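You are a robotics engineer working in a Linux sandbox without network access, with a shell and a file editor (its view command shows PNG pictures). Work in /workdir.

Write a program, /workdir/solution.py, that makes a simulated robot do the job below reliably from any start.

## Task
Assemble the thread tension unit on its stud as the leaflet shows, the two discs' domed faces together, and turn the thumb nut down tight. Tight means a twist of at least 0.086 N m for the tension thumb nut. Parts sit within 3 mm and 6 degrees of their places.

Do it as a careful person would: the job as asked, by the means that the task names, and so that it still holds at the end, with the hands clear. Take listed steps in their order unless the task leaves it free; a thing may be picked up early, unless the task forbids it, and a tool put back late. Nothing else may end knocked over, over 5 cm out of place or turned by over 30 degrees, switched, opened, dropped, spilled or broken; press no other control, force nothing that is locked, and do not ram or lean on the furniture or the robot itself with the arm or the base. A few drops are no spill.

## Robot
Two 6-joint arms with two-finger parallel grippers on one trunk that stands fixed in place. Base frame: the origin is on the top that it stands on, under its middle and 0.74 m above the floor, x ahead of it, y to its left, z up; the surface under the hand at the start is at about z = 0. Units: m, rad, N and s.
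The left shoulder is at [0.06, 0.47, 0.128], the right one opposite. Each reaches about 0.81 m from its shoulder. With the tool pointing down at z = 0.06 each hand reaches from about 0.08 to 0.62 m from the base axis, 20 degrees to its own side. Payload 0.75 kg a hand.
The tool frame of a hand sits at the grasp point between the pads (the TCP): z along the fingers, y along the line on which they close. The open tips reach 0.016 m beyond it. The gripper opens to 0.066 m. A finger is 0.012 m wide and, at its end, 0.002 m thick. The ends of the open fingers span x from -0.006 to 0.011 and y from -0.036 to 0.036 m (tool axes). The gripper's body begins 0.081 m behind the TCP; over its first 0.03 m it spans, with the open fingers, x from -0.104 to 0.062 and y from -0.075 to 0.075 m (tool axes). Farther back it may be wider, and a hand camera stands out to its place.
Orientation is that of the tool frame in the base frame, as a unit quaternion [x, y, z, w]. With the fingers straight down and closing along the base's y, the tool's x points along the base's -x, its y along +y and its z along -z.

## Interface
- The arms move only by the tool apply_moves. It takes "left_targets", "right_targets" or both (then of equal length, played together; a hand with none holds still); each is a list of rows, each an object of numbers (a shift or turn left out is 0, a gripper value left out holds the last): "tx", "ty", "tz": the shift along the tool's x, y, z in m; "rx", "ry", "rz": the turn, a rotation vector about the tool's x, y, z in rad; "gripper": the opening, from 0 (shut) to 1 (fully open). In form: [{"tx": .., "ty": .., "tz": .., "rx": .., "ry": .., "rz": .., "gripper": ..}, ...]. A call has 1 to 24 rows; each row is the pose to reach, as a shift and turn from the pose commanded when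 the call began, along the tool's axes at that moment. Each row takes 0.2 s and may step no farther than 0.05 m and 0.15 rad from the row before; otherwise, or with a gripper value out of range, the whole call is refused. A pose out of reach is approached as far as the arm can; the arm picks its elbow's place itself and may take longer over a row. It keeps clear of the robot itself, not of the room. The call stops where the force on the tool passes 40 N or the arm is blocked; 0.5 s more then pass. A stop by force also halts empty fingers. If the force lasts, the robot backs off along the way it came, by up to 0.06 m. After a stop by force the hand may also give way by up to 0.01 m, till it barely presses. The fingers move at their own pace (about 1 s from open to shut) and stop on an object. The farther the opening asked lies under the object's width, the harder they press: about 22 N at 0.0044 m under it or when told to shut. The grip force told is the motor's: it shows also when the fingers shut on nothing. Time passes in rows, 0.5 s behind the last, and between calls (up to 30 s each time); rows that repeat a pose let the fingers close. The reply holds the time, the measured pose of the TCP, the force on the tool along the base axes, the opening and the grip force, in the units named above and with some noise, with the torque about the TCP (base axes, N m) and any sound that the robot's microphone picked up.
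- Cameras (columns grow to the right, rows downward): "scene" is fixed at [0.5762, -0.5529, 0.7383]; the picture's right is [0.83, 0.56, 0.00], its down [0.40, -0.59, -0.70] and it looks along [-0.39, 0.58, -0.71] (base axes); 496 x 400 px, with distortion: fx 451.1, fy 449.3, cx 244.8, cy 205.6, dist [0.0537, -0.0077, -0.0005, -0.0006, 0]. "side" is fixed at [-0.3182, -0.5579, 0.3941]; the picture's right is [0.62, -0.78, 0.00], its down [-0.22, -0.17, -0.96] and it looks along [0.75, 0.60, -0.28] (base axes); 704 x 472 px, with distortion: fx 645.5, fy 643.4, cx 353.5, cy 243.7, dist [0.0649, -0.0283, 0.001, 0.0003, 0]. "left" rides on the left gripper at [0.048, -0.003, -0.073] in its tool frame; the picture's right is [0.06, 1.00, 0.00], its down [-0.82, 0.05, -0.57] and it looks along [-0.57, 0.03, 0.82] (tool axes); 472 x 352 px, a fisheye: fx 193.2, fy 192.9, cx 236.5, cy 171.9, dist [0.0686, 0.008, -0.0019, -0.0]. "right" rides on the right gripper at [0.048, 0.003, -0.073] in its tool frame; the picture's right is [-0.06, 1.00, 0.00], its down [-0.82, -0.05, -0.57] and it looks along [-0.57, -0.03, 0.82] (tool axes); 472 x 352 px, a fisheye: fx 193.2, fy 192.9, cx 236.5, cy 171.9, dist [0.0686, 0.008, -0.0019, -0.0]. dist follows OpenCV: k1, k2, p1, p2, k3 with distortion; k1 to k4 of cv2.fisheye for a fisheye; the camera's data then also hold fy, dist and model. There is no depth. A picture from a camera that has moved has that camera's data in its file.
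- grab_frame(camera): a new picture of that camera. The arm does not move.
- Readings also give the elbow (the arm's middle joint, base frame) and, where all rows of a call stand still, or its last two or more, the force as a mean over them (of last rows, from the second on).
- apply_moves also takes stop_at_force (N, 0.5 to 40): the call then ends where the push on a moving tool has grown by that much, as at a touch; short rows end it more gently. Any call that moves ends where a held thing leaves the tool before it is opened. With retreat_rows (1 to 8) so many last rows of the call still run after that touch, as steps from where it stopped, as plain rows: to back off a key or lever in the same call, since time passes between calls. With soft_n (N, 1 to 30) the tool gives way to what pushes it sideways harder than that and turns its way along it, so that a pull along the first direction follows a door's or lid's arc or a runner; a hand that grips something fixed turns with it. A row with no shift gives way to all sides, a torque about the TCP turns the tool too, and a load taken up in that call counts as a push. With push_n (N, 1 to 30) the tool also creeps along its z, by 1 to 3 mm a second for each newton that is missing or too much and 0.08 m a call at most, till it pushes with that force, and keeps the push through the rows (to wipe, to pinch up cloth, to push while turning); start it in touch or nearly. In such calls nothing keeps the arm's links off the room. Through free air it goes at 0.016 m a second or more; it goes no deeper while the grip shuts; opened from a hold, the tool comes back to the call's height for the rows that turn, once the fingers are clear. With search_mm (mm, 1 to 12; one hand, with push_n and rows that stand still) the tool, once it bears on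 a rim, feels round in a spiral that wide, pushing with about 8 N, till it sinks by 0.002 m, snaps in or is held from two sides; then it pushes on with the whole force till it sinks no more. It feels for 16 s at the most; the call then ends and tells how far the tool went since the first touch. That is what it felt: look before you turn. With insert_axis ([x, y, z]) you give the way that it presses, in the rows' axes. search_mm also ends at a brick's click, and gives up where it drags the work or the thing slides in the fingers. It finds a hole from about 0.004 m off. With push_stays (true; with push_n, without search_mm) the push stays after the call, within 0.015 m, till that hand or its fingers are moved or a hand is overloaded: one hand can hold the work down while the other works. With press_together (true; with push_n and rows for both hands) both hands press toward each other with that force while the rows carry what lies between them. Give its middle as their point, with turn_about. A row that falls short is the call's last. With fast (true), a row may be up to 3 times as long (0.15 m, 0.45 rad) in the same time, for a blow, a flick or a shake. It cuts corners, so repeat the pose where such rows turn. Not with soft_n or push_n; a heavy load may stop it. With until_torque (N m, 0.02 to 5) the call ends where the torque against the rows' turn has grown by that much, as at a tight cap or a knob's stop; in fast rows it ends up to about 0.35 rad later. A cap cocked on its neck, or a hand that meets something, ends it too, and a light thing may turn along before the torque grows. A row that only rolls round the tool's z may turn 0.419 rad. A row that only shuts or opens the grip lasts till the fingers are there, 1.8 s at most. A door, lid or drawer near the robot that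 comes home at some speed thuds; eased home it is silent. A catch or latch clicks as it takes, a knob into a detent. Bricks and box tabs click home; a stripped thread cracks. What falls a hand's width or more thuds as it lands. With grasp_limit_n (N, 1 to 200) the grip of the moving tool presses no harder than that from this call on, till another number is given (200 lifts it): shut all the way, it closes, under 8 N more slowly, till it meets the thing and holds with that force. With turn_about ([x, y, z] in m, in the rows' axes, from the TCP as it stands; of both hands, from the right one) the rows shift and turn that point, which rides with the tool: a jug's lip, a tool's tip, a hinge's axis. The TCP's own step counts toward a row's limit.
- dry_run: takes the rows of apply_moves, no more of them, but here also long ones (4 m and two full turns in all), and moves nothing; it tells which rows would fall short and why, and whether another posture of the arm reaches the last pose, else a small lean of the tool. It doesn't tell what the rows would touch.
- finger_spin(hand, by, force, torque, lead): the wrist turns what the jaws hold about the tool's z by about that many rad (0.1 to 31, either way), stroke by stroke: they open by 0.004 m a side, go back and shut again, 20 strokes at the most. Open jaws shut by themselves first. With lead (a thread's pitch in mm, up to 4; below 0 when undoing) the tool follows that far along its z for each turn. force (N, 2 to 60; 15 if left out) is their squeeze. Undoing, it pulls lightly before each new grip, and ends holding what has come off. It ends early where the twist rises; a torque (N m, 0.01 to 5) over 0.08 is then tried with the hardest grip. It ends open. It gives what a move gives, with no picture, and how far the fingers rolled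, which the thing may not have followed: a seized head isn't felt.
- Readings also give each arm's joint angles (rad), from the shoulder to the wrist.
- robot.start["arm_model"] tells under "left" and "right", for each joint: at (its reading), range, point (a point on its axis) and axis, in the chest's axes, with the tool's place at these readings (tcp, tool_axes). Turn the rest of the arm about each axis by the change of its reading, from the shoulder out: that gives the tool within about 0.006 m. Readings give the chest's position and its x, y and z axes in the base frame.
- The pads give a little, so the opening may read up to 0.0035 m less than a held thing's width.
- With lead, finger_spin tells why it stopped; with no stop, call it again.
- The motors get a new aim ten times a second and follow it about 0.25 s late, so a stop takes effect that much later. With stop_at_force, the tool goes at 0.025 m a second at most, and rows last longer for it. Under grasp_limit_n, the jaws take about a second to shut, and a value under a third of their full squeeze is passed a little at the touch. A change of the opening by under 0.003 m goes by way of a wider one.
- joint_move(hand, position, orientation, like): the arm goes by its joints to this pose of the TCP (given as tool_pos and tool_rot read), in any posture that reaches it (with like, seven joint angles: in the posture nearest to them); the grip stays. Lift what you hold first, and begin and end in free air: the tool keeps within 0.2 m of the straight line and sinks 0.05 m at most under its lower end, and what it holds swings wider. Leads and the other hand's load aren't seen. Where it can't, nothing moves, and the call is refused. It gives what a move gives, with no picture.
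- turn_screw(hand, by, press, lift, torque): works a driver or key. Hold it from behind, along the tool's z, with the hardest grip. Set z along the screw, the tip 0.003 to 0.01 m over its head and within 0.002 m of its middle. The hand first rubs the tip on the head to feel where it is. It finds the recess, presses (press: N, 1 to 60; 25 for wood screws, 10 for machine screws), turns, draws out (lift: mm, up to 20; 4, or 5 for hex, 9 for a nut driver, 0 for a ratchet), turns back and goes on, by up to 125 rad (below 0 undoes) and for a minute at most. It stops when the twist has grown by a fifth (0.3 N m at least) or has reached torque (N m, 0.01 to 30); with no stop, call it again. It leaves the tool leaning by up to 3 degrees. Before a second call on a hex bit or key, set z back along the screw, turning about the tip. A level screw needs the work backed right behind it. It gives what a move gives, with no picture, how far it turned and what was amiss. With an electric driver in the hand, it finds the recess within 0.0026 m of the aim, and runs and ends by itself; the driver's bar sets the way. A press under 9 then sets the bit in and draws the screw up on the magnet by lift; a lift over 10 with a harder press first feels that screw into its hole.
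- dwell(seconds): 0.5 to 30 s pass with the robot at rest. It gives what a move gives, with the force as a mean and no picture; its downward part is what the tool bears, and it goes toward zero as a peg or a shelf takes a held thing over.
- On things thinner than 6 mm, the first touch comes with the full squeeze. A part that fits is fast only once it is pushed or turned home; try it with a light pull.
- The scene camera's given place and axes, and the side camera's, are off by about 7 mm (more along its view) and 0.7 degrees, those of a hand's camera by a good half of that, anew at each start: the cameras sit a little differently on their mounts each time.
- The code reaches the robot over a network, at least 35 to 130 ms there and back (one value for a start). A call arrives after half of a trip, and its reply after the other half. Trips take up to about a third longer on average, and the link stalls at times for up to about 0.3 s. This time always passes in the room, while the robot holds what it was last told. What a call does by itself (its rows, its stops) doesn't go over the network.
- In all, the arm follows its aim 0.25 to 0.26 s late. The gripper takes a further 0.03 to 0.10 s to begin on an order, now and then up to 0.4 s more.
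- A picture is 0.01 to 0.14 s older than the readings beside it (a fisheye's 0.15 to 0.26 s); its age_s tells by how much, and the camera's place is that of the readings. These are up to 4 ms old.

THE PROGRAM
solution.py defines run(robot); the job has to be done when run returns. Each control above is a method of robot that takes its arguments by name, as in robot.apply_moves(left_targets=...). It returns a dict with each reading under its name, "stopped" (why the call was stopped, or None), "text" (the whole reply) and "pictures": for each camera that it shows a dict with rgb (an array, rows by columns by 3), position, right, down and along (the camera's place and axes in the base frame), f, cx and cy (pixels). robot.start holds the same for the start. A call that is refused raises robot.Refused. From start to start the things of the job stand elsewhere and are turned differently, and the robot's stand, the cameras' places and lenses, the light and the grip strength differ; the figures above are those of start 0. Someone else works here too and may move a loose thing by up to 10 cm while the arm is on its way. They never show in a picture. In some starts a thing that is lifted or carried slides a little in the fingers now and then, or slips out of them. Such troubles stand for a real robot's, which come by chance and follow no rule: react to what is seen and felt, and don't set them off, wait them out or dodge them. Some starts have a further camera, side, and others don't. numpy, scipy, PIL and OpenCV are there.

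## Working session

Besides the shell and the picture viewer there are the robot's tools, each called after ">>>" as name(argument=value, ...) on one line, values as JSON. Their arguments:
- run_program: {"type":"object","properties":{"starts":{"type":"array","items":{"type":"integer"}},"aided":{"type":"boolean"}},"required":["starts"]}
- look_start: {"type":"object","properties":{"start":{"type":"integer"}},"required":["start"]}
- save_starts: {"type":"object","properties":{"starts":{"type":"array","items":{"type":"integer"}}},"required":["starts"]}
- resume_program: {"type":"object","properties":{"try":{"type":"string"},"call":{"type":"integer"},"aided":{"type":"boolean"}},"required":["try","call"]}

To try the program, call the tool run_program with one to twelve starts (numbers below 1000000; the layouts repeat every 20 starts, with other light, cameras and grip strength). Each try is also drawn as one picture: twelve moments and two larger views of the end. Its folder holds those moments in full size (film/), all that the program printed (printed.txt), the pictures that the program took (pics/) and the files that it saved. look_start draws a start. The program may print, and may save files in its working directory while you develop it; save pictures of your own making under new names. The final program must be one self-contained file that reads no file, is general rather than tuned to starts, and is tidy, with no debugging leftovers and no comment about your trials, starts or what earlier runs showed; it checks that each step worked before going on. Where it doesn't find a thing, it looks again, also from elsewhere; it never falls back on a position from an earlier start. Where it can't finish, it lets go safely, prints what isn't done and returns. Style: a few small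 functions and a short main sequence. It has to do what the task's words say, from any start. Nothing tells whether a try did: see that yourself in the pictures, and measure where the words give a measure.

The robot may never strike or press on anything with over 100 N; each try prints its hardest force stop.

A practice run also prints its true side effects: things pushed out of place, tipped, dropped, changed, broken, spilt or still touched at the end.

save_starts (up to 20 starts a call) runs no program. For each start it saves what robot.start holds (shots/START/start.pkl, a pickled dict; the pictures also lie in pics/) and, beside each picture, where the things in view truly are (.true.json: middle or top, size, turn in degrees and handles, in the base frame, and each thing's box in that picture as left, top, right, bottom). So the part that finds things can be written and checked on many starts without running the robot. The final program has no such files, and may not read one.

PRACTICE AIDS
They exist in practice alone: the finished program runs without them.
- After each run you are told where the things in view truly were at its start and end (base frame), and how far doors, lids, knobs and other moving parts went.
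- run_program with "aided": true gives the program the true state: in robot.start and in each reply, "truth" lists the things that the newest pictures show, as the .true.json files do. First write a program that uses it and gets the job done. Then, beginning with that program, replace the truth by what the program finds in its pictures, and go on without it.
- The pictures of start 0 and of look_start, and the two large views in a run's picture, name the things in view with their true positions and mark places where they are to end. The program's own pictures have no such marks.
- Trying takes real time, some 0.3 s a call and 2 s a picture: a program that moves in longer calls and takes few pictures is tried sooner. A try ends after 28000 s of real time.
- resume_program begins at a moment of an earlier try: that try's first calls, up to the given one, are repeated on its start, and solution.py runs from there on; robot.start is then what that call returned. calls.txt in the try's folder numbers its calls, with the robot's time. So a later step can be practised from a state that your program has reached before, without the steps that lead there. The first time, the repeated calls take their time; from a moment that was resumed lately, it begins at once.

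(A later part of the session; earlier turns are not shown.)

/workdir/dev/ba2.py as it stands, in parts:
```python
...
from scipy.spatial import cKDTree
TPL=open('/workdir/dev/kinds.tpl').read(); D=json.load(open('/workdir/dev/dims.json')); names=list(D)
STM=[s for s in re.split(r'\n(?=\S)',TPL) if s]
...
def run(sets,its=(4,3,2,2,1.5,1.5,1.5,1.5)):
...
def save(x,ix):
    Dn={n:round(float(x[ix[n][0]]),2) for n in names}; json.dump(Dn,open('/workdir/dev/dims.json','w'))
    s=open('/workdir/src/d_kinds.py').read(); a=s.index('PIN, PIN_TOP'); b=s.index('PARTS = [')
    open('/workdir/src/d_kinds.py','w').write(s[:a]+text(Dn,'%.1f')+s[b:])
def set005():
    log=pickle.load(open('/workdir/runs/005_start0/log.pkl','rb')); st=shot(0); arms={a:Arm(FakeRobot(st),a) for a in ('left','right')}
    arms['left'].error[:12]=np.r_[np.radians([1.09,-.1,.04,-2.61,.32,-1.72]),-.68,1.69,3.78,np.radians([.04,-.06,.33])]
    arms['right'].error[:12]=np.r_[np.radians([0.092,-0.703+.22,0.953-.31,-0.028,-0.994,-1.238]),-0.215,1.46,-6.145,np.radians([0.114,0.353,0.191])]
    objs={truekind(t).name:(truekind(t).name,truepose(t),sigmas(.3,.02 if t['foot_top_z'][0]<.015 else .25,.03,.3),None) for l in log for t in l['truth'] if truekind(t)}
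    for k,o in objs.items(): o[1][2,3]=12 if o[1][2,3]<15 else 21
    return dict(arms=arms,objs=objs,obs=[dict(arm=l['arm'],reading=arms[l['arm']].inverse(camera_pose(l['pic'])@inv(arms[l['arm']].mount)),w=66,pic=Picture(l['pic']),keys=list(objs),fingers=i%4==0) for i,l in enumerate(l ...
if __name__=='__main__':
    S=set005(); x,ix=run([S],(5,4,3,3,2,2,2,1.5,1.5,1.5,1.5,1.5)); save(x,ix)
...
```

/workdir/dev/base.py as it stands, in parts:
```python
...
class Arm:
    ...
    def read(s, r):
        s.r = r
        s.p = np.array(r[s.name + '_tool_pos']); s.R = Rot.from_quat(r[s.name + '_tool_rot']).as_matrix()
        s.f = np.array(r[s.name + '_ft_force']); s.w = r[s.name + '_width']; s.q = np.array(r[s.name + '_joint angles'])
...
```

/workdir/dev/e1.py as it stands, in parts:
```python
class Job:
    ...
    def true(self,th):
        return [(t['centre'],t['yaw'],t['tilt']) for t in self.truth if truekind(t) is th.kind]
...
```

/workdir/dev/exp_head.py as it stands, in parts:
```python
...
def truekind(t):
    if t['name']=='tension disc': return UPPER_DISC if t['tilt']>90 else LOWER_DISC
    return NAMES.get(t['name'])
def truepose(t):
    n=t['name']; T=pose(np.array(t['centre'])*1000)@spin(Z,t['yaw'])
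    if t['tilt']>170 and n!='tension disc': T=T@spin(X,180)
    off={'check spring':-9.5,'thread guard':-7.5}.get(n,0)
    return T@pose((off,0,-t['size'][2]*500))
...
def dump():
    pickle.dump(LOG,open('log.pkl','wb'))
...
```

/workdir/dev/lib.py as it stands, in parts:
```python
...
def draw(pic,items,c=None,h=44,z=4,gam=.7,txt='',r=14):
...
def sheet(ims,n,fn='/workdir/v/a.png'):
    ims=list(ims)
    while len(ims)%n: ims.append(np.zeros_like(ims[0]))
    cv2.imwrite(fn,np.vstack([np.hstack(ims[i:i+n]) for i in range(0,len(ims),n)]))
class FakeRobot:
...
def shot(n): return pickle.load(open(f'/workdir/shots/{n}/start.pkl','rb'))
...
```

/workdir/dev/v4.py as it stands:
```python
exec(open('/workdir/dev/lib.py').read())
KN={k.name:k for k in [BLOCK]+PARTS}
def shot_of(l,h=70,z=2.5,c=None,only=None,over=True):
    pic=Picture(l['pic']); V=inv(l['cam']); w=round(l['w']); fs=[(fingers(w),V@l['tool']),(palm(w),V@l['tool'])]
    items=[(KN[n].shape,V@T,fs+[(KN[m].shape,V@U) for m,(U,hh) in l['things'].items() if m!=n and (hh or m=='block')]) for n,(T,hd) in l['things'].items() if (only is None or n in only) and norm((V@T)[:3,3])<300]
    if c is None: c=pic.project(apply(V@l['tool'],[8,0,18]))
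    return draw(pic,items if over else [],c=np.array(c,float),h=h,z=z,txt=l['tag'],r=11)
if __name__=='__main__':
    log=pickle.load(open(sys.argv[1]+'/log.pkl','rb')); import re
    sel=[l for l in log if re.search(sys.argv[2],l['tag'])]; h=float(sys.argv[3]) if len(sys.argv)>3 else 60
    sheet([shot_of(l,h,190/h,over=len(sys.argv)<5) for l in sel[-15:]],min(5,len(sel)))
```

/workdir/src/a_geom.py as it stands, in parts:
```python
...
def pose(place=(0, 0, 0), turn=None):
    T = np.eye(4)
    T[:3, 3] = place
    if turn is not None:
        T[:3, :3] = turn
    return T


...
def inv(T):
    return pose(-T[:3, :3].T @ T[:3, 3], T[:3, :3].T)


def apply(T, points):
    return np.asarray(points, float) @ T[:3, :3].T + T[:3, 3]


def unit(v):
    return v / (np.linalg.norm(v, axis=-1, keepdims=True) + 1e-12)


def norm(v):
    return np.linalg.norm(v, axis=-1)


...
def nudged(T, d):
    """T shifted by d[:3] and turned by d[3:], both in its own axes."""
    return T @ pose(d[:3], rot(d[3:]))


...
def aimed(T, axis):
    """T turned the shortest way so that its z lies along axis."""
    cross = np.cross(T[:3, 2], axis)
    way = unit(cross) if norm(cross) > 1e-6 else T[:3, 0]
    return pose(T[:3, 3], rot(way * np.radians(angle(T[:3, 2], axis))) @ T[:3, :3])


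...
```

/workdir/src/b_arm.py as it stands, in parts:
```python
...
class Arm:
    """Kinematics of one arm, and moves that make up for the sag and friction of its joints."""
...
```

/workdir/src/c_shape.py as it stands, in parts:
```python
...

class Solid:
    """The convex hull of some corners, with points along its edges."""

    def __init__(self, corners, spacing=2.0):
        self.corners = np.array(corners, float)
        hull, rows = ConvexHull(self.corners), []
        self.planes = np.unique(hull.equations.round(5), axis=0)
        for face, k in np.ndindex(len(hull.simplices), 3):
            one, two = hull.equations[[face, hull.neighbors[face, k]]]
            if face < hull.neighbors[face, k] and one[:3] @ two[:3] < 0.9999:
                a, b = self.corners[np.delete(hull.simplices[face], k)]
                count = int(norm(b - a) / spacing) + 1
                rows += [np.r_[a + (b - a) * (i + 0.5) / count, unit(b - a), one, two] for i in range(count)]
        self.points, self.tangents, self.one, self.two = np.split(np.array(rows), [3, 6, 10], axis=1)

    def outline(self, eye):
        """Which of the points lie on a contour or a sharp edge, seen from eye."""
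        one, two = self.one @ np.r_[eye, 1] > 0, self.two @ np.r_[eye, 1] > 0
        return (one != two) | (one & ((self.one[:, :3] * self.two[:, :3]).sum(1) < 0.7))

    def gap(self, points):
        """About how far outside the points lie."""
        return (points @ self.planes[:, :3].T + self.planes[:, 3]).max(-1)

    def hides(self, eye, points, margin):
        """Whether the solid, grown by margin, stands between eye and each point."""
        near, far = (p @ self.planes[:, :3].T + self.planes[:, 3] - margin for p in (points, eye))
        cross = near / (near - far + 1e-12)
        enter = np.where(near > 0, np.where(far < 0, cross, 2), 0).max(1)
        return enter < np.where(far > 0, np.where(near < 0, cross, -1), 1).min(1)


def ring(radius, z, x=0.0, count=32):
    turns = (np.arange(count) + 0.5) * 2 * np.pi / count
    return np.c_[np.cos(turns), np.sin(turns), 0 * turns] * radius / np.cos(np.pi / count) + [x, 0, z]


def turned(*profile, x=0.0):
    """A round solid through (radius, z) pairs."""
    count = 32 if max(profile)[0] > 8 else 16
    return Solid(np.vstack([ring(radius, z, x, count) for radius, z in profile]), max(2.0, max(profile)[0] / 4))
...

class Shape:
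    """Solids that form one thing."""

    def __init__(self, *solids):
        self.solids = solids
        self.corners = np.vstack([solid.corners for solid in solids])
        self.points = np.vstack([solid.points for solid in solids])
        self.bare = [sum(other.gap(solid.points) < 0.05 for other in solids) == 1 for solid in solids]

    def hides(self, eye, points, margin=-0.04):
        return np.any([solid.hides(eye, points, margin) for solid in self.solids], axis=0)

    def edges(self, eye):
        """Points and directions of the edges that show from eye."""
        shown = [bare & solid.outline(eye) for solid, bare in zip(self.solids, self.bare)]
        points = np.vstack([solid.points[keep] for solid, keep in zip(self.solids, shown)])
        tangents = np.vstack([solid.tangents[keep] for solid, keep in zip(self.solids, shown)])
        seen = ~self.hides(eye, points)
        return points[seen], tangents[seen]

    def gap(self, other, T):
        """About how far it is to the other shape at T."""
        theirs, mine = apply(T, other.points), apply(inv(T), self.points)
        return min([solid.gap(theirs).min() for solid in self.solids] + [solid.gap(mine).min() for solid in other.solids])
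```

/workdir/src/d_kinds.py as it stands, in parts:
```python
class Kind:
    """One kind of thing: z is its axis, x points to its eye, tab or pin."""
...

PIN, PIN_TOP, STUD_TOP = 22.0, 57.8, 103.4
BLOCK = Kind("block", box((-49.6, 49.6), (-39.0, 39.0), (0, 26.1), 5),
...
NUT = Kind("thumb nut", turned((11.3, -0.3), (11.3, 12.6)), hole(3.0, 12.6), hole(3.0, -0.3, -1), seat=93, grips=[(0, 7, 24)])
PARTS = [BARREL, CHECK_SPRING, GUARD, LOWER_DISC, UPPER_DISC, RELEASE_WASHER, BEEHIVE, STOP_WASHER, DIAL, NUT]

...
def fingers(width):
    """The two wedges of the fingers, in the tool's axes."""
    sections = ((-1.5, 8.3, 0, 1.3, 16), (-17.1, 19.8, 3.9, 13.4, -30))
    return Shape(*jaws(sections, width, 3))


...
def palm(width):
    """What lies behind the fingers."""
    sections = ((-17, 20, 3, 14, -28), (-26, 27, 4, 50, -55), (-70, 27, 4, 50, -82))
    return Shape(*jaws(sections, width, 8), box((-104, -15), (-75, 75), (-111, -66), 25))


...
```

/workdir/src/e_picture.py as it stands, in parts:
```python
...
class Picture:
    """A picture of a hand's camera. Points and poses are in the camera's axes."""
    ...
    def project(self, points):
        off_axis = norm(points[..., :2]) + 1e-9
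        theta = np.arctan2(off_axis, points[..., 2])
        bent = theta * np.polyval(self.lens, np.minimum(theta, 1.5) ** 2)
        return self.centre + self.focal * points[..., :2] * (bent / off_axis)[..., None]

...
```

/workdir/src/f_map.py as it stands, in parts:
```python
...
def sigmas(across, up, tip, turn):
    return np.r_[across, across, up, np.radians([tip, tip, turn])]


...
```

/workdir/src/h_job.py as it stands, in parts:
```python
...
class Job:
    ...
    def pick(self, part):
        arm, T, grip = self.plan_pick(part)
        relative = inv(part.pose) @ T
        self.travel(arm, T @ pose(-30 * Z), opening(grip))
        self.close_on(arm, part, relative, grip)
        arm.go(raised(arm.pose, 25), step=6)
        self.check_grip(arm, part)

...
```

View /workdir/v/a.png

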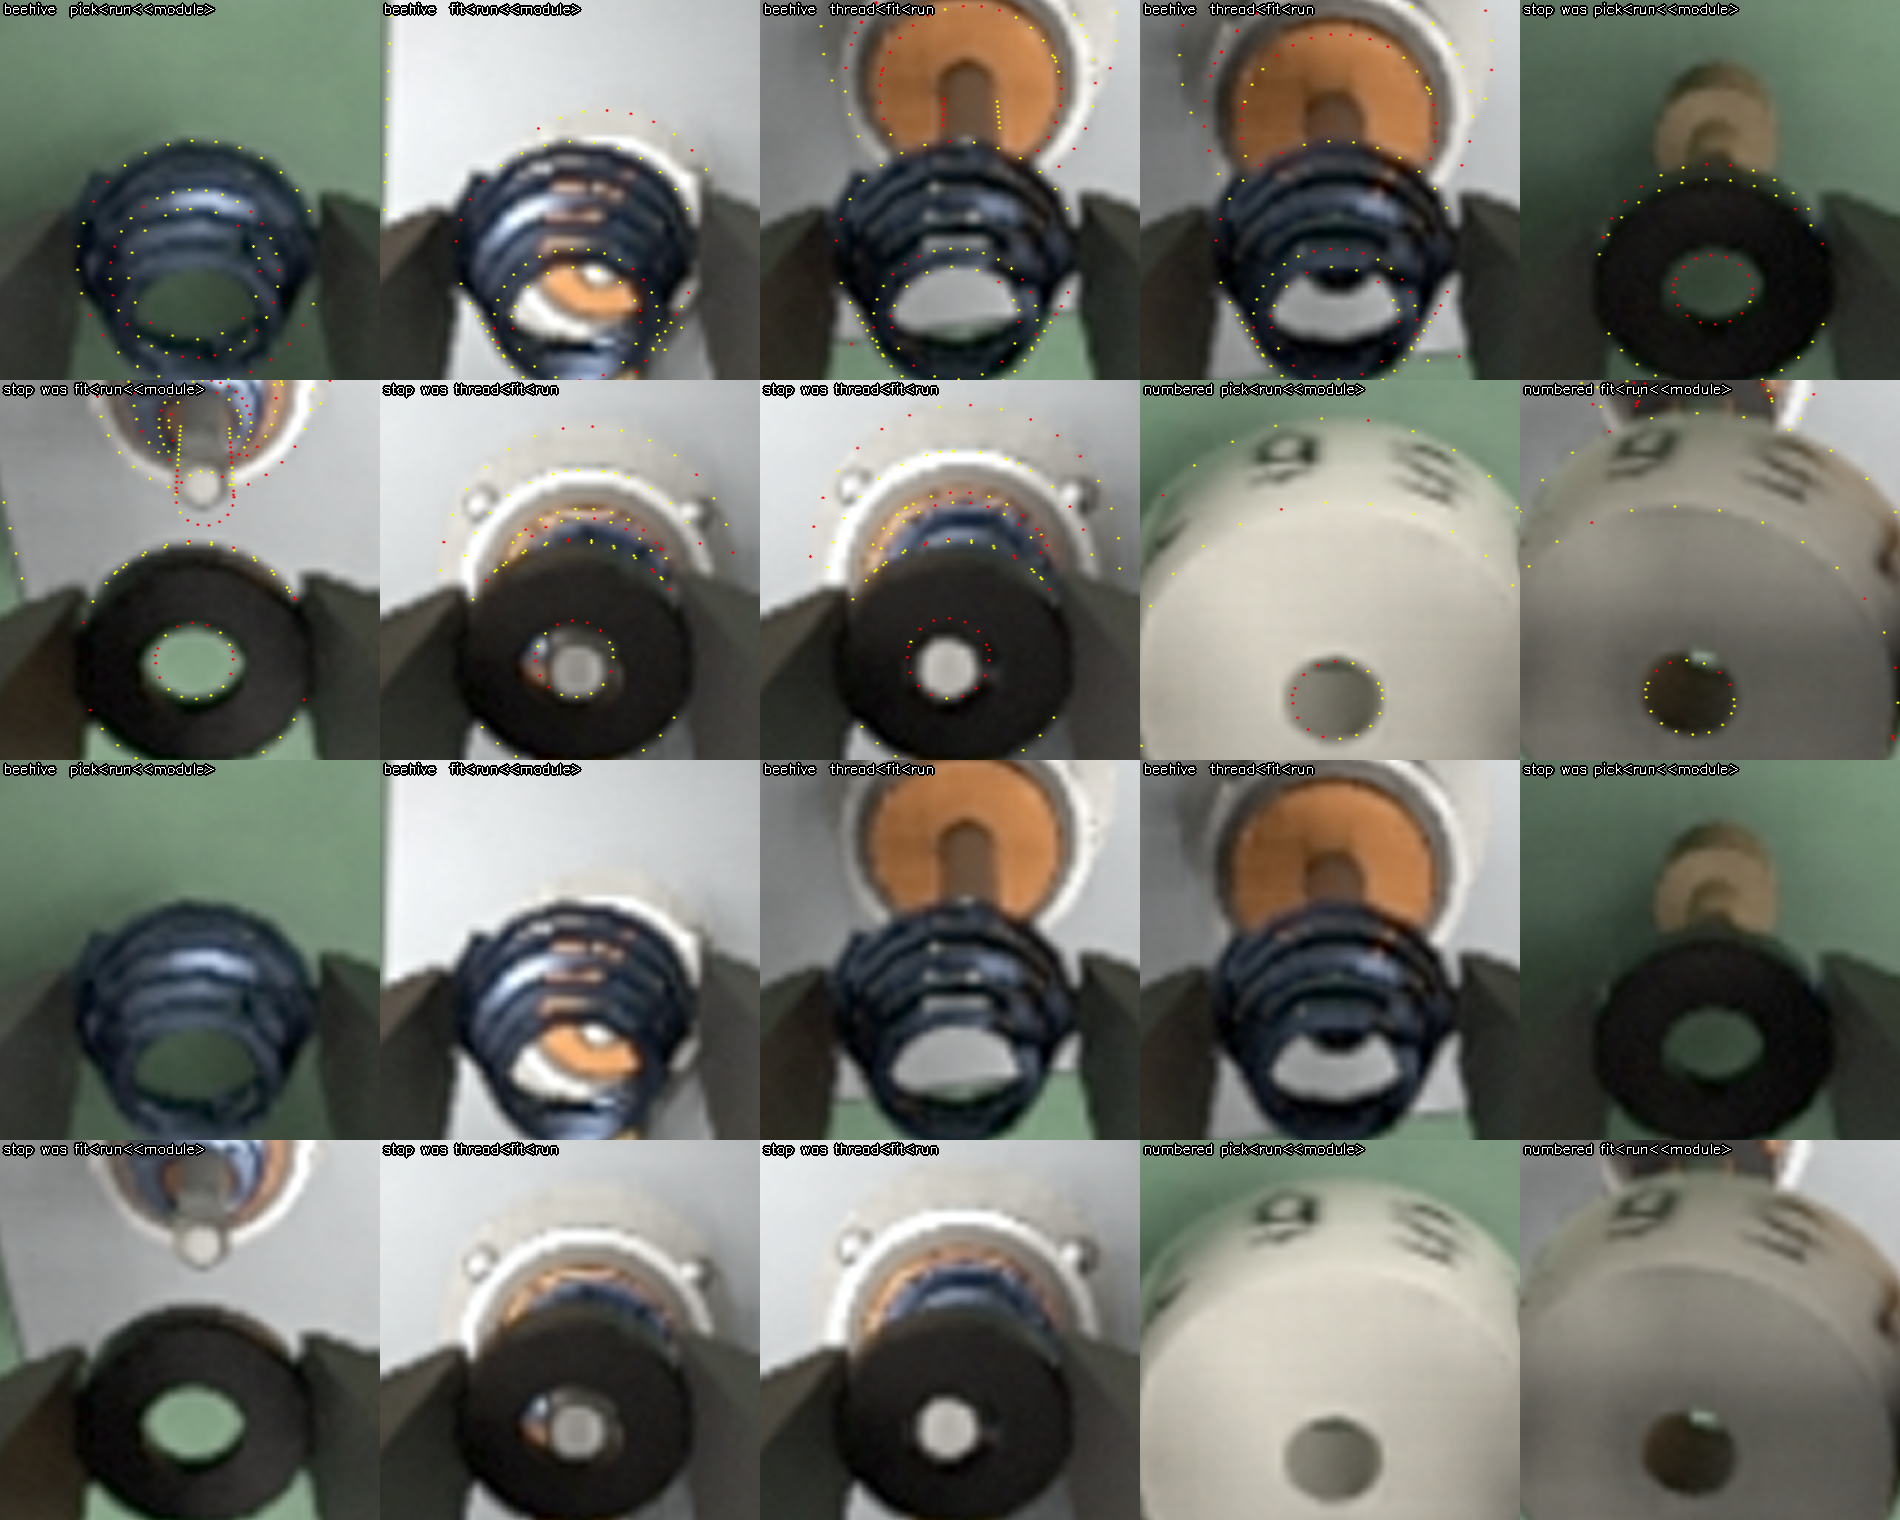

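```bash
cd /workdir; python3 - <<'E'
import json,glob
d={}
for f in glob.glob('shots/*/pics/*.true.json'):
    for t in json.load(open(f))['things']:
        if t['tilt'] in(0,180): d.setdefault(t['name'],set()).add(tuple(t['size']))
for k,v in d.items(): print(k,sorted(v)[:3])
E
cat dev/dims.json
python3 - <<'E'
s=open('/workdir/src/c_shape.py').read()
a=s.index('class Solid:'); b=s.index('class Shape:')
new='''class Solid:
    """The convex hull of some corners, with points along its edges. Rims (radius, z, x) are those of a bore."""

    def __init__(self, corners, spacing=2.0, rims=()):
        self.corners, self.rims = np.array(corners, float), rims
        hull, rows = ConvexHull(self.corners), []
        self.planes = np.unique(hull.equations.round(5), axis=0)
        for face, k in np.ndindex(len(hull.simplices), 3):
            one, two = hull.equations[[face, hull.neighbors[face, k]]]
            if face < hull.neighbors[face, k] and one[:3] @ two[:3] < 0.9999:
                a, b = self.corners[np.delete(hull.simplices[face], k)]
                count = int(norm(b - a) / spacing) + 1
                rows += [np.r_[a + (b - a) * (i + 0.5) / count, unit(b - a), one, two] for i in range(count)]
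        for radius, z, x in rims:
            rows += [np.r_[radius * way + [x, 0, z], np.cross(Z, way), 0, 0, 0, 1, 0, 0, 0, -1] for way in unit(ring(1, 0, count=20))]
        self.points, self.tangents, self.one, self.two = np.split(np.array(rows), [3, 6, 10], axis=1)

    def outline(self, eye):
        """Which of the points lie on a contour or a sharp edge, seen from eye."""
        one, two = self.one @ np.r_[eye, 1] > 0, self.two @ np.r_[eye, 1] > 0
        return (one != two) | (one & ((self.one[:, :3] * self.two[:, :3]).sum(1) < 0.7))

    def gap(self, points):
        """About how far outside the points lie."""
        return (points @ self.planes[:, :3].T + self.planes[:, 3]).max(-1)

    def hides(self, eye, points, margin):
        """Whether the solid, grown by margin, stands between eye and each point."""
        near, far = (p @ self.planes[:, :3].T + self.planes[:, 3] - margin for p in (points, eye))
        cross = near / (near - far + 1e-12)
        enter = np.where(near > 0, np.where(far < 0, cross, 2), 0).max(1)
        leave = np.where(far > 0, np.where(near < 0, cross, -1), 1).min(1)
        hidden = enter < leave
        for radius, _, x in self.rims[:1]:
            ends = points + np.array([enter, leave])[..., None] * (eye - points)
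            hidden &= norm(ends[..., :2] - [x, 0]).max(0) > radius - margin
        return hidden


def ring(radius, z, x=0.0, count=32):
    turns = (np.arange(count) + 0.5) * 2 * np.pi / count
    return np.c_[np.cos(turns), np.sin(turns), 0 * turns] * radius / np.cos(np.pi / count) + [x, 0, z]


def turned(*profile, x=0.0, bore=(0, 0)):
    """A round solid through (radius, z) pairs from the foot up; bore gives the radii of a hole at its top and foot."""
    count = 32 if max(profile)[0] > 8 else 16
    rims = [(radius, z, x) for radius, z in zip(bore, (profile[-1][1], profile[0][1])) if radius]
    return Solid(np.vstack([ring(radius, z, x, count) for radius, z in profile]), max(2.0, max(profile)[0] / 4), rims)


def box(xs, ys, zs, spacing=2.0, rims=()):
    return Solid([(x, y, z) for x in xs for y in ys for z in zs], spacing, rims)


'''
open('/workdir/src/c_shape.py','w').write(s[:a]+new+s[b:])
E
python3 dev/v4.py runs/015_start2 'xxx' 32 x 2>/dev/null; ls runs/013_start2/log.pkl runs/014_start2/log.pkl; python3 - <<'E'
import pickle
for r in ('013','014'):
    log=pickle.load(open(f'/workdir/runs/{r}_start2/log.pkl','rb'))
    print(r,len(log),log[0].keys(),[l['tag'][:16] for l in log][10:40])
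E
```

```text
{"pinx": 22.0, "pinh": 57.84, "sh": 103.44, "bx": 49.56, "by": 38.97, "bh": 26.11, "ph": 29.92, "pr": 21.09, "pr2": 9.03, "px": 21.98, "sr": 2.96, "pinr": 1.84, "bar_r": 12.86, "bar_h": 9.27, "bar_n": 4.99, "bar_H": 17.18, "bar_b": 3.38, "cs_r": 6.8, "cs_h": 6.65, "cs_i": 5.37, "cs_e": 4.04, "cs_z": 7.52, "cs_x": 22.5, "cs_ei": 3.0, "g_r": 14.7, "g_t": 1.8, "g_w": 5.87, "g_x0": 28.17, "g_x": 29.82, "g_h": 12.22, "g_b": 3.69, "g_pb": 2.73, "g_px": 21.81, "d_r": 14.94, "d_t": 0.69, "d_m": 2.68, "d_h": 3.21, "d_b": 3.89, "u_r": 14.97, "u_h": 3.73, "u_b": 3.79, "rw_r": 10.59, "rw_0": -0.14, "rw_h": 3.54, "rw_b": 3.4, "bh_r": 9.59, "bh_0": 0.94, "bh_r1": 5.78, "bh_h": 12.54, "bh_b": 4.49, "sw_r": 8.83, "sw_0": 0.5, "sw_h": 3.37, "sw_b": 2.86, "di_r": 17.37, "di_r1": 14.92, "di_h": 11.35, "di_b": 3.18, "n_r": 11.34, "n_0": -0.29, "n_h": 12.62, "n_b": 3.01}runs/013_start2/log.pkl
runs/014_start2/log.pkl
013 44 dict_keys(['tag', 'arm', 'pic', 'reading', 'w', 'truth', 'error', 'cam', 'tool', 'shares', 'things']) ['lifted spring ba', 'high spring barr', 'align spring bar', 'align spring bar', 'sunk spring barr', 'down spring barr', 'after spring bar', 'over check sprin', 'at check spring', 'lifted check spr', 'high check sprin', 'align check spri', 'align check spri', 'sunk check sprin', 'pin check spring', 'down check sprin', 'after check spri', 'over thread guar', 'at thread guard', 'lifted thread gu', 'high thread guar', 'align thread gua', 'align thread gua', 'sunk thread guar', 'pin thread guard', 'down thread guar', 'after thread gua', 'over lower disc', 'at lower disc', 'lifted lower dis']
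014 143 dict_keys(['tag', 'arm', 'pic', 'reading', 'w', 'truth', 'error', 'cam', 'tool', 'shares', 'things']) ['lifted spring ba', 'high spring barr', 'align spring bar', 'sunk spring barr', 'down spring barr', 'after spring bar', 'over check sprin', 'at check spring', 'lifted check spr', 'high check sprin', 'align check spri', 'sunk check sprin', 'pin check spring', 'down check sprin', 'after check spri', 'over thread guar', 'at thread guard', 'lifted thread gu', 'high thread guar', 'align thread gua', 'sunk thread guar', 'align thread gua', 'sunk thread guar', 'align thread gua', 'sunk thread guar', 'align thread gua', 'sunk thread guar', 'align thread gua', 'sunk thread guar', 'align thread gua']Traceback (most recent call last):
  File "<stdin>", line 5, in <module>
KeyError: 'tilt'
```

```bash
cd /workdir; python3 - <<'E'
import json,glob,pickle
d={}
for f in glob.glob('shots/*/pics/*.true.json'):
    for t in json.load(open(f))['things']:
        if t.get('tilt',0) in(0,180): d.setdefault(t['name'],set()).add(tuple(t['size']))
for k,v in d.items(): print(k,sorted(v)[:2])
log=pickle.load(open(f'/workdir/runs/014_start2/log.pkl','rb'))
print([l['tag'][:12] for l in log][:10],[l['tag'][:12] for l in log][40:])
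print(log[0]['truth'][3])
E
cp runs/015_start2/solution.py /tmp/s15.py; ls runs/008_start0 runs/009_start0 runs/012_start2 runs/007_start0
```

```text
runs/007_start0:
calls.txt
film
film.png
log.pkl
pics
printed.txt
solution.py

runs/008_start0:
calls.txt
film
film.png
log.pkl
pics
printed.txt
solution.py

runs/009_start0:
calls.txt
film
film.png
log.pkl
pics
printed.txt
solution.py

runs/012_start2:
calls.txt
film
film.png
pics
printed.txt
solution.pyTraceback (most recent call last):
  File "<stdin>", line 5, in <module>
KeyError: 'size'
```

```bash
cd /workdir; python3 - <<'E'
import json,glob,pickle
log=pickle.load(open(f'/workdir/runs/015_start2/log.pkl','rb'))
d={}
for l in log[:22]:
    for t in l['truth']: d[t['name']]=t.get('size')
print(d)
log=pickle.load(open(f'/workdir/runs/014_start2/log.pkl','rb'))
import itertools
print([(k,len(list(g))) for k,g in itertools.groupby([l['tag'].split(' ',1)[-1] for l in log])])
E
```

```text
{'tension stud block': [0.1, 0.08, 0.104], 'spring barrel': [0.026, 0.026, 0.018], 'check spring': [0.035, 0.016, 0.008], 'thread guard': [0.045, 0.03, 0.013], 'tension disc': [0.03, 0.03, 0.004], 'release washer': [0.022, 0.022, 0.004], 'beehive spring': [0.021, 0.021, 0.014], 'stop washer': [0.018, 0.018, 0.004], 'numbered dial': [0.035, 0.035, 0.012], 'tension thumb nut': [0.025, 0.025, 0.013], 'tension unit board': [0.8, 0.31, 0.027], 'blue shorts': None, 'grey mending basket': [0.25, 0.21, 0.06], 'tension unit leaflet': [0.42, 0.193, 0.265], 'folded blue shorts': [0.223, 0.2, 0.015], 'red t-shirt': None, 'cream mending basket': [0.25, 0.21, 0.06], 'folded red t-shirt': [0.189, 0.229, 0.021]}
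[('survey', 8), ('spring barrel', 8), ('check spring', 9), ('thread guard', 19), ('lower disc', 18), ('upper disc', 8), ('release washer', 8), ('beehive spring', 18), ('stop washer', 18), ('numbered dial', 18), ('thumb nut', 6), ('spin', 4), ('end', 1)]
```

```bash
cd /workdir; cat > dev/kinds.tpl <<'E'
PIN, PIN_TOP, STUD_TOP = 22.0, «pinh», «sh»
BLOCK = Kind("block", box((-«bx0», «bx»), (-«by0», «by»), («b0», «bh»), 5),
             Solid([p for z in («bh», «ph») for p in (*ring(«pr», z), *ring(«pr2», z, «px»))], 5),
             turned((«sr», «ph»), («sr», STUD_TOP - 1), («sr» - 0.9, STUD_TOP)), turned((«pinr», «ph»), («pinr», PIN_TOP), x=PIN))
BARREL = Kind("spring barrel", turned((«bar_r», «bar_0»), («bar_r», «bar_h»), bore=(0, «bar_b»)),
              turned((«bar_n», «bar_h»), («bar_n», «bar_H»), bore=(«bar_b», 0)), seat=31, grips=[(0, 5.5, 25)])
CHECK_SPRING = Kind("check spring", turned((«cs_r», «cs_0»), («cs_r», «cs_h»), bore=(«cs_i», «cs_i»)),
                    turned((«cs_e», «cs_z0»), («cs_e», «cs_z»), x=«cs_x», bore=(«cs_ei», 0)),
                    box((6.9, 18.6), (-0.7, 0.7), («cs_z0», «cs_z»)), seat=41, grips=[(0, 5.5, 15)])
GUARD = Kind("thread guard", turned((«g_r», «g_0»), («g_r», «g_t»), bore=(«g_b», «g_b»)), box((«g_x0», «g_x»), (-«g_w», «g_w»), («g_0», «g_h»)),
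             box((10, 29), (-«g_w», «g_w»), («g_0», «g_t»), rims=[(«g_pb», «g_t», «g_px»)]), seat=49.5, grips=[(28.7, 6, 12), (0, 1, 30)])
LOWER_DISC = Kind("lower disc", turned((«d_r», «d_0»), («d_r», «d_t»), (11, «d_m»), (5, «d_h»), bore=(«d_b», 0)), seat=51, grips=[(0, 0.8, 30)])
UPPER_DISC = Kind("upper disc", turned((5, 0), (11, 1), («u_r», «u_t»), («u_r», «u_h»), bore=(«u_b», 0)), seat=55, grips=[(0, 3, 30)])
RELEASE_WASHER = Kind("release washer", turned((«rw_r», «rw_0»), («rw_r», «rw_h»), bore=(«rw_b», «rw_b»)), seat=59, grips=[(0, 2, 21)])
BEEHIVE = Kind("beehive spring", turned((«bh_r», «bh_0»), («bh_r1», «bh_h»), bore=(«bh_b», 0)), seat=63, grips=[(0, 1.5, 20)])
STOP_WASHER = Kind("stop washer", turned((«sw_r», «sw_0»), («sw_r», «sw_h»), bore=(«sw_b», «sw_b»)), seat=77, grips=[(0, 2, 18)])
DIAL = Kind("numbered dial", turned((«di_r», «di_0»), («di_r1», «di_h»), bore=(«di_b», «di_b»)), seat=81, grips=[(0, 2, 34)])
NUT = Kind("thumb nut", turned((«n_r», «n_0»), («n_r», «n_h»), bore=(«n_b», «n_b»)), seat=93, grips=[(0, 7, 24)])
E
python3 - <<'E'
import json
D=json.load(open('/workdir/dev/dims.json')); D.pop('pinx')
D.update(bx0=49.6,by0=39,b0=0.2,bar_0=0.2,cs_0=.5,cs_z0=6.9,g_0=0.1,d_0=0.05,u_t=3.2,di_0=.2,sw_b=3.5,di_b=3.5,rw_b=3.5,sw_0=.3,sw_h=3.7,rw_0=.3,rw_h=3.7,rw_r=10.8,n_0=.2,bar_b=3.5,sh=104)
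json.dump(D,open('/workdir/dev/dims.json','w'))
s=open('/workdir/src/d_kinds.py').read(); a=s.index('PIN, PIN_TOP'); b=s.index('PARTS = [')
import re
open('/workdir/src/d_kinds.py','w').write(s[:a]+re.sub(r'«(\w+)»',lambda m:'%.1f'%D[m.group(1)],open('/workdir/dev/kinds.tpl').read())+s[b:])
E
cat > dev/ba3.py <<'E'
src=open('/workdir/dev/ba2.py').read(); exec(src[:src.index("if __name__")])
def setlog(run,n):
    log=pickle.load(open(f'/workdir/runs/{run}/log.pkl','rb')); st=shot(n); arms={a:Arm(FakeRobot(st),a) for a in ('left','right')}
    for l in log: arms[l['arm']].error=np.r_[l['error'][:12],np.zeros(6)]
    objs={}; obs=[]; epoch=0; touched=set(); lastclose=None; seated=[]; nth={}
    for i,l in enumerate(log):
        TR={truekind(t).name:t for t in l['truth'] or [] if truekind(t)}
        held=[k for k,(T,h) in l['things'].items() if h==l['arm']]
        A=arms[l['arm']]; A.reading=l['reading']; keys=[]; scr=[]
        if l['tag'].startswith('close_on'): lastclose=l
        if 'thread<' in l['tag'] or l['tag'].startswith(('align','sunk','down','pin ','spin')):
            nth[held[0] if held else 0]=nth.get(held[0] if held else 0,0)+1
            if not held or nth[held[0]]>1: epoch+=1; continue
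        if l['tag'].startswith(('seated','after')): epoch+=1
        for k,t in TR.items():
            if k in held or t['tilt'] not in (0,180): continue
            T=truepose(t)
            if k=='block':
                key=(k,epoch); T=aimed(l['things']['block'][0],Z) if 'block' in l['things'] else T; T[2,3]=12
                objs.setdefault(key,(k,T,sigmas(.7,.02,.03,.5),None)); keys.append(key); B=T
            elif T[2,3]<23:
                key=(k,*t['centre'][:2]); T[2,3]=12 if T[2,3]<15 else 21
                objs.setdefault(key,(k,T,sigmas(.3,.02,.03,.3),None)); keys.append(key)
        if 'block' in TR:
          for k,(T,h) in l['things'].items():
            if h=='block' and k in TR and abs(truepose(TR[k])[2,3]-12-KN[k].seat)<1.2:
                key=(k,'seat',epoch); objs.setdefault(key,(k,B@pose(Z*KN[k].seat),sigmas(.5,.15,.5,2),None)); keys.append(key); scr.append(key)
        for k in held:
            key=(k,'held')
            if key not in objs:
                if k not in TR or TR[k]['tilt'] not in (0,1,179,180): continue
                T=aimed(l['things'][k][0],Z); 
                if k in('beehive spring',): T=pose(l['things'][k][0][:3,3]*[0,0,0])@T; T[:3,3]=truepose(TR[k])[:3,3]
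                objs[key]=(k,inv(l['tool'])@T,sigmas(.8,.8,.7,2),l['arm'])
            keys.append(key)
        obs.append(dict(arm=l['arm'],reading=l['reading'],w=l['w'],pic=Picture(l['pic']),keys=keys,screens=scr,fingers=i%3==0,play=l['error'][12:],tag=l['tag']))
    return dict(arms=arms,objs=objs,obs=obs)
KN={k.name:k for k in [BLOCK]+PARTS}
if __name__=='__main__':
    sets=[set005(),setlog('015_start2',2),setlog('014_start2',2)]
    x,ix=run(sets,(4,3,3,2,2,2,1.5,1.5,1.5,1.5)); save(x,ix)
    for si in (1,2):
        for k,o in sets[si]['objs'].items():
            if k[1]=='held': print(k,x[ix[si,k]]*[1,1,1,57,57,57],nudged(o[1],x[ix[si,k]])[:3,3])
    pickle.dump((x,ix),open('/tmp/ba3.pkl','wb'))
E
time python3 dev/ba3.py
```

```text
0 fingers 0.50 spring  0.40 check s 0.34 upper d 0.39 thread  0.47 lower d 0.38 block 0.47 release 0.35 numbere 0.40 thumb n 0.51 beehive 0.36 stop wa 0.40
1 fingers 0.56 spring  0.58 check s 0.41 upper d 0.49 thread  0.59 lower d 0.49 block 0.54 release 0.48 numbere 0.51 thumb n 0.59 beehive 0.46 stop wa 0.48
2 fingers 0.59 spring  0.62 check s 0.43 upper d 0.52 thread  0.61 lower d 0.53 block 0.61 release 0.53 numbere 0.55 thumb n 0.64 beehive 0.48 stop wa 0.52
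3 fingers 0.61 spring  0.66 check s 0.52 upper d 0.58 thread  0.70 lower d 0.57 block 0.67 release 0.62 numbere 0.61 thumb n 0.69 beehive 0.55 stop wa 0.57
4 fingers 0.62 spring  0.69 check s 0.52 upper d 0.62 thread  0.73 lower d 0.60 block 0.69 release 0.65 numbere 0.64 thumb n 0.70 beehive 0.57 stop wa 0.60
5 fingers 0.62 spring  0.69 check s 0.53 upper d 0.64 thread  0.75 lower d 0.61 block 0.69 release 0.66 numbere 0.67 thumb n 0.72 beehive 0.59 stop wa 0.62
6 fingers 0.62 spring  0.70 check s 0.56 upper d 0.66 thread  0.78 lower d 0.64 block 0.70 release 0.69 numbere 0.69 thumb n 0.73 beehive 0.62 stop wa 0.64
7 fingers 0.62 spring  0.70 check s 0.58 upper d 0.67 thread  0.80 lower d 0.65 block 0.71 release 0.71 numbere 0.71 thumb n 0.73 beehive 0.62 stop wa 0.65
8 fingers 0.62 spring  0.71 check s 0.58 upper d 0.68 thread  0.81 lower d 0.68 block 0.72 release 0.72 numbere 0.71 thumb n 0.74 beehive 0.64 stop wa 0.67
9 fingers 0.63 spring  0.71 check s 0.60 upper d 0.69 thread  0.81 lower d 0.69 block 0.72 release 0.72 numbere 0.72 thumb n 0.74 beehive 0.65 stop wa 0.68
pinh=58.47 sh=103.66 bx=48.81 by=38.95 bh=26.77 ph=30.73 pr=20.97 pr2=9.01 px=21.97? sr=2.96 pinr=1.38 bar_r=12.93 bar_h=9.26 bar_n=4.98 bar_H=17.37 bar_b=3.46 cs_r=6.75 cs_h=6.54 cs_i=5.63 cs_e=4.12 cs_z=6.87 cs_x=22.38 cs_ei=3.01 g_r=14.85 g_t=1.67 g_w=5.87 g_x0=28.39 g_x=29.84 g_h=12.39 g_b=3.90 g_pb=2.76 g_px=21.92 d_r=15.04 d_t=0.57 d_m=2.73? d_h=3.50 d_b=3.88 u_r=14.85 u_h=3.46 u_b=3.81 rw_r=10.70 rw_0=0.48 rw_h=3.55 rw_b=3.51 bh_r=9.68 bh_0=0.99 bh_r1=5.26 bh_h=13.07 bh_b=5.08 sw_r=8.97 sw_0=0.69 sw_h=3.19 sw_b=3.51 di_r=17.44 di_r1=14.68 di_h=11.69 di_b=3.46 n_r=11.36 n_0=1.53 n_h=12.62 n_b=3.09 bx0=48.76 by0=38.75 b0=0.56 bar_0=0.37 cs_0=1.24 cs_z0=6.88 g_0=-0.23 d_0=0.47 u_t=3.33 di_0=0.45
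left [ 1.06 -0.14  0.07 -2.6   0.3  -1.9  -0.57  1.39  4.08 -0.12 -0.16  0.55]
right [ 0.28 -0.39  0.61 -0.06 -0.92 -1.3  -1.16  1.88 -6.55 -0.05  0.28  0.22]
play rms [0.02 0.01 0.02 0.06 0.05 0.04]
left [-0.5   0.72 -0.94  3.    1.99  3.48 -3.12 -1.8   3.46  0.02  0.32  0.01]
right [ 0.42  1.33 -1.6  -3.18  3.09  2.05 -0.38 -0.97  7.48  0.08 -0.16 -0.21]
play rms [0.02 0.02 0.03 0.08 0.08 0.03]
left [-0.66  0.7  -0.89  3.34  1.67  3.13 -2.87 -1.09  3.66  0.44  0.18 -0.11]
right [ 0.44  1.2  -1.48 -3.14  2.97  1.93 -0.29 -0.63  7.66  0.33 -0.22 -0.12]
play rms [0.02 0.01 0.03 0.08 0.1  0.03]
('spring barrel', 'held') [ 0.06  0.07 -0.14 -0.47  0.06  0.07] [ 2.74  0.01 15.86]
('check spring', 'held') [ 0.29 -0.22  0.24  0.12  0.51  1.17] [ 2.86 -0.53 16.61]
('thread guard', 'held') [ 0.12 -0.15  0.41 -0.06  0.03  0.74] [32.16  0.27 16.17]
('lower disc', 'held') [ 0.46  0.08 -0.41  0.16  0.34  0.1 ] [ 2.53 -0.03 12.09]
('upper disc', 'held') [-0.18 -0.4   1.28  0.13 -0.11 -0.05] [ 4.13  0.01 12.33]
('release washer', 'held') [0.04 0.01 0.29 0.05 0.01 0.  ] [ 4.39  0.02 11.25]
('beehive spring', 'held') [ 0.47 -0.21 -0.67  0.23  0.23 -0.21] [ 1.19  0.6  17.62]
('stop washer', 'held') [-0.18  0.25  0.14 -0.07 -0.15 -0.  ] [ 3.51 -0.03 12.47]
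('numbered dial', 'held') [ 0.21  0.2  -0.24 -0.09 -0.51  0.1 ] [ 3.31 -0.22 17.03]
('spring barrel', 'held') [ 0.07  0.28 -0.42 -0.84  0.04 -0.02] [ 3.69  0.02 18.39]
('check spring', 'held') [ 0.06  0.04  0.83 -0.03 -0.57 -0.3 ] [ 4.24  0.4  16.23]
('thread guard', 'held') [0.03 0.06 0.44 0.05 0.11 0.38] [31.37 -0.21 15.97]
('lower disc', 'held') [ 0.04 -0.01  0.07 -0.01 -0.05 -0.  ] [ 3.43  0.11 11.18]
('upper disc', 'held') [ 0.03  0.27  1.48  0.22 -0.12 -0.02] [ 4.66  0.06 14.05]
('release washer', 'held') [ 0.52 -0.34  1.21  0.09  0.31  0.  ] [ 4.85 -0.02 12.54]
('beehive spring', 'held') [ 0.68 -1.26  0.07 -0.22 -0.07  0.03] [ 4.36 -0.07 16.27]
('stop washer', 'held') [-0.23  0.21 -0.05 -0.28 -0.18  0.  ] [ 3.1  -0.02 13.17]
('numbered dial', 'held') [ 0.01  0.06  0.07 -0.44 -0.2   0.06] [ 3.33 -0.02 17.02]
('thumb nut', 'held') [-1.24  0.03  1.31  0.07  0.17 -0.15] [ 6.52  0.09 20.9 ]
real	4m16.546s
user	3m53.904s
sys	0m10.257s
```

```bash
cd /workdir; python3 - <<'E'
import json,re
t=open('/workdir/dev/kinds.tpl').read()
t=t.replace('«cs_z0»','«cs_z» - 0.4').replace('turned((«bh_r», «bh_0»), («bh_r1», «bh_h»), bore','turned((«bh_r» - 0.5, «bh_0» - 0.7), («bh_r», «bh_0»), («bh_r1», «bh_h» - 0.6), («bh_r1» - 0.9, «bh_h»), bore')
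t=t.replace('box((-«bx0», «bx»), (-«by0», «by»), («b0», «bh»), 5)','box((-«bx», «bx»), (-«by», «by»), («b0», «bh»), 5)')
open('/workdir/dev/kinds.tpl','w').write(t)
D=json.load(open('/workdir/dev/dims.json')); [D.pop(k) for k in ('cs_z0','bx0','by0')]; D.update(bh_r1=6.2,bh_b=4.8,cs_z=7.1)
json.dump(D,open('/workdir/dev/dims.json','w'))
s=open('/workdir/src/d_kinds.py').read(); a=s.index('PIN, PIN_TOP'); b=s.index('PARTS = [')
open('/workdir/src/d_kinds.py','w').write(s[:a]+re.sub(r'«(\w+)»',lambda m:'%.1f'%D[m.group(1)],t)+s[b:])
E
cat > dev/v5.py <<'E'
src=open('/workdir/dev/ba3.py').read(); exec(src[:src.index("if __name__")])
x,ix=pickle.load(open('/tmp/ba3.pkl','rb')); si=int(sys.argv[1]); S=setlog(['','015_start2','014_start2'][si],2); ims=[]
for j,ob in enumerate(S['obs']):
    if not re.search(sys.argv[2],ob['tag']): continue
    A=S['arms'][ob['arm']]; A.reading=ob['reading']; A.error=x[np.r_[ix[si,ob['arm']],ix[si,j]]]; V=inv(A.camera); w=round(ob['w'])
    P={k:(V@A.pose if S['objs'][k][3] else V)@nudged(S['objs'][k][1],x[ix[si,k]]) for k in ob['keys']}
    fs=[(fingers(w),V@A.pose),(palm(w),V@A.pose)]
    items=[(KN[k[0]].shape,T,fs+[(KN[m[0]].shape,U) for m,U in P.items() if m!=k and (m[1] in('held','seat') or m[0]=='block')]) for k,T in P.items() if norm(T[:3,3])<300]
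    h=float(sys.argv[3]); c=ob['pic'].project(apply(V@A.pose,[8,0,18]))
    if len(sys.argv)>4:
        c=[ob['pic'].project(apply(T,KN[k[0]].middle)) for k,T in P.items() if k[0] in ob['tag'] or k[0]==sys.argv[4]][0]
    ims.append(draw(ob['pic'],items,c=c,h=h,z=190/h,txt=ob['tag'],r=11))
sheet(ims[:15],5)
E
python3 dev/v5.py 2 'over (thumb|beeh|check)|at (thumb|beeh|check)|lifted (thumb|beeh|check)|high (thumb|beeh|check)' 36
```

```text
Traceback (most recent call last):
  File "/workdir/dev/v5.py", line 1, in <module>
    src=open('/workdir/dev/ba3.py').read(); exec(src[:src.index("if __name__")])
                                            ~~~~^^^^^^^^^^^^^^^^^^^^^^^^^^^^^^^^
  File "<string>", line 1
    src=open('/workdir/dev/ba2.py').read(); exec(src[:src.index("
                                                                ^
SyntaxError: unterminated string literal (detected at line 1)
```

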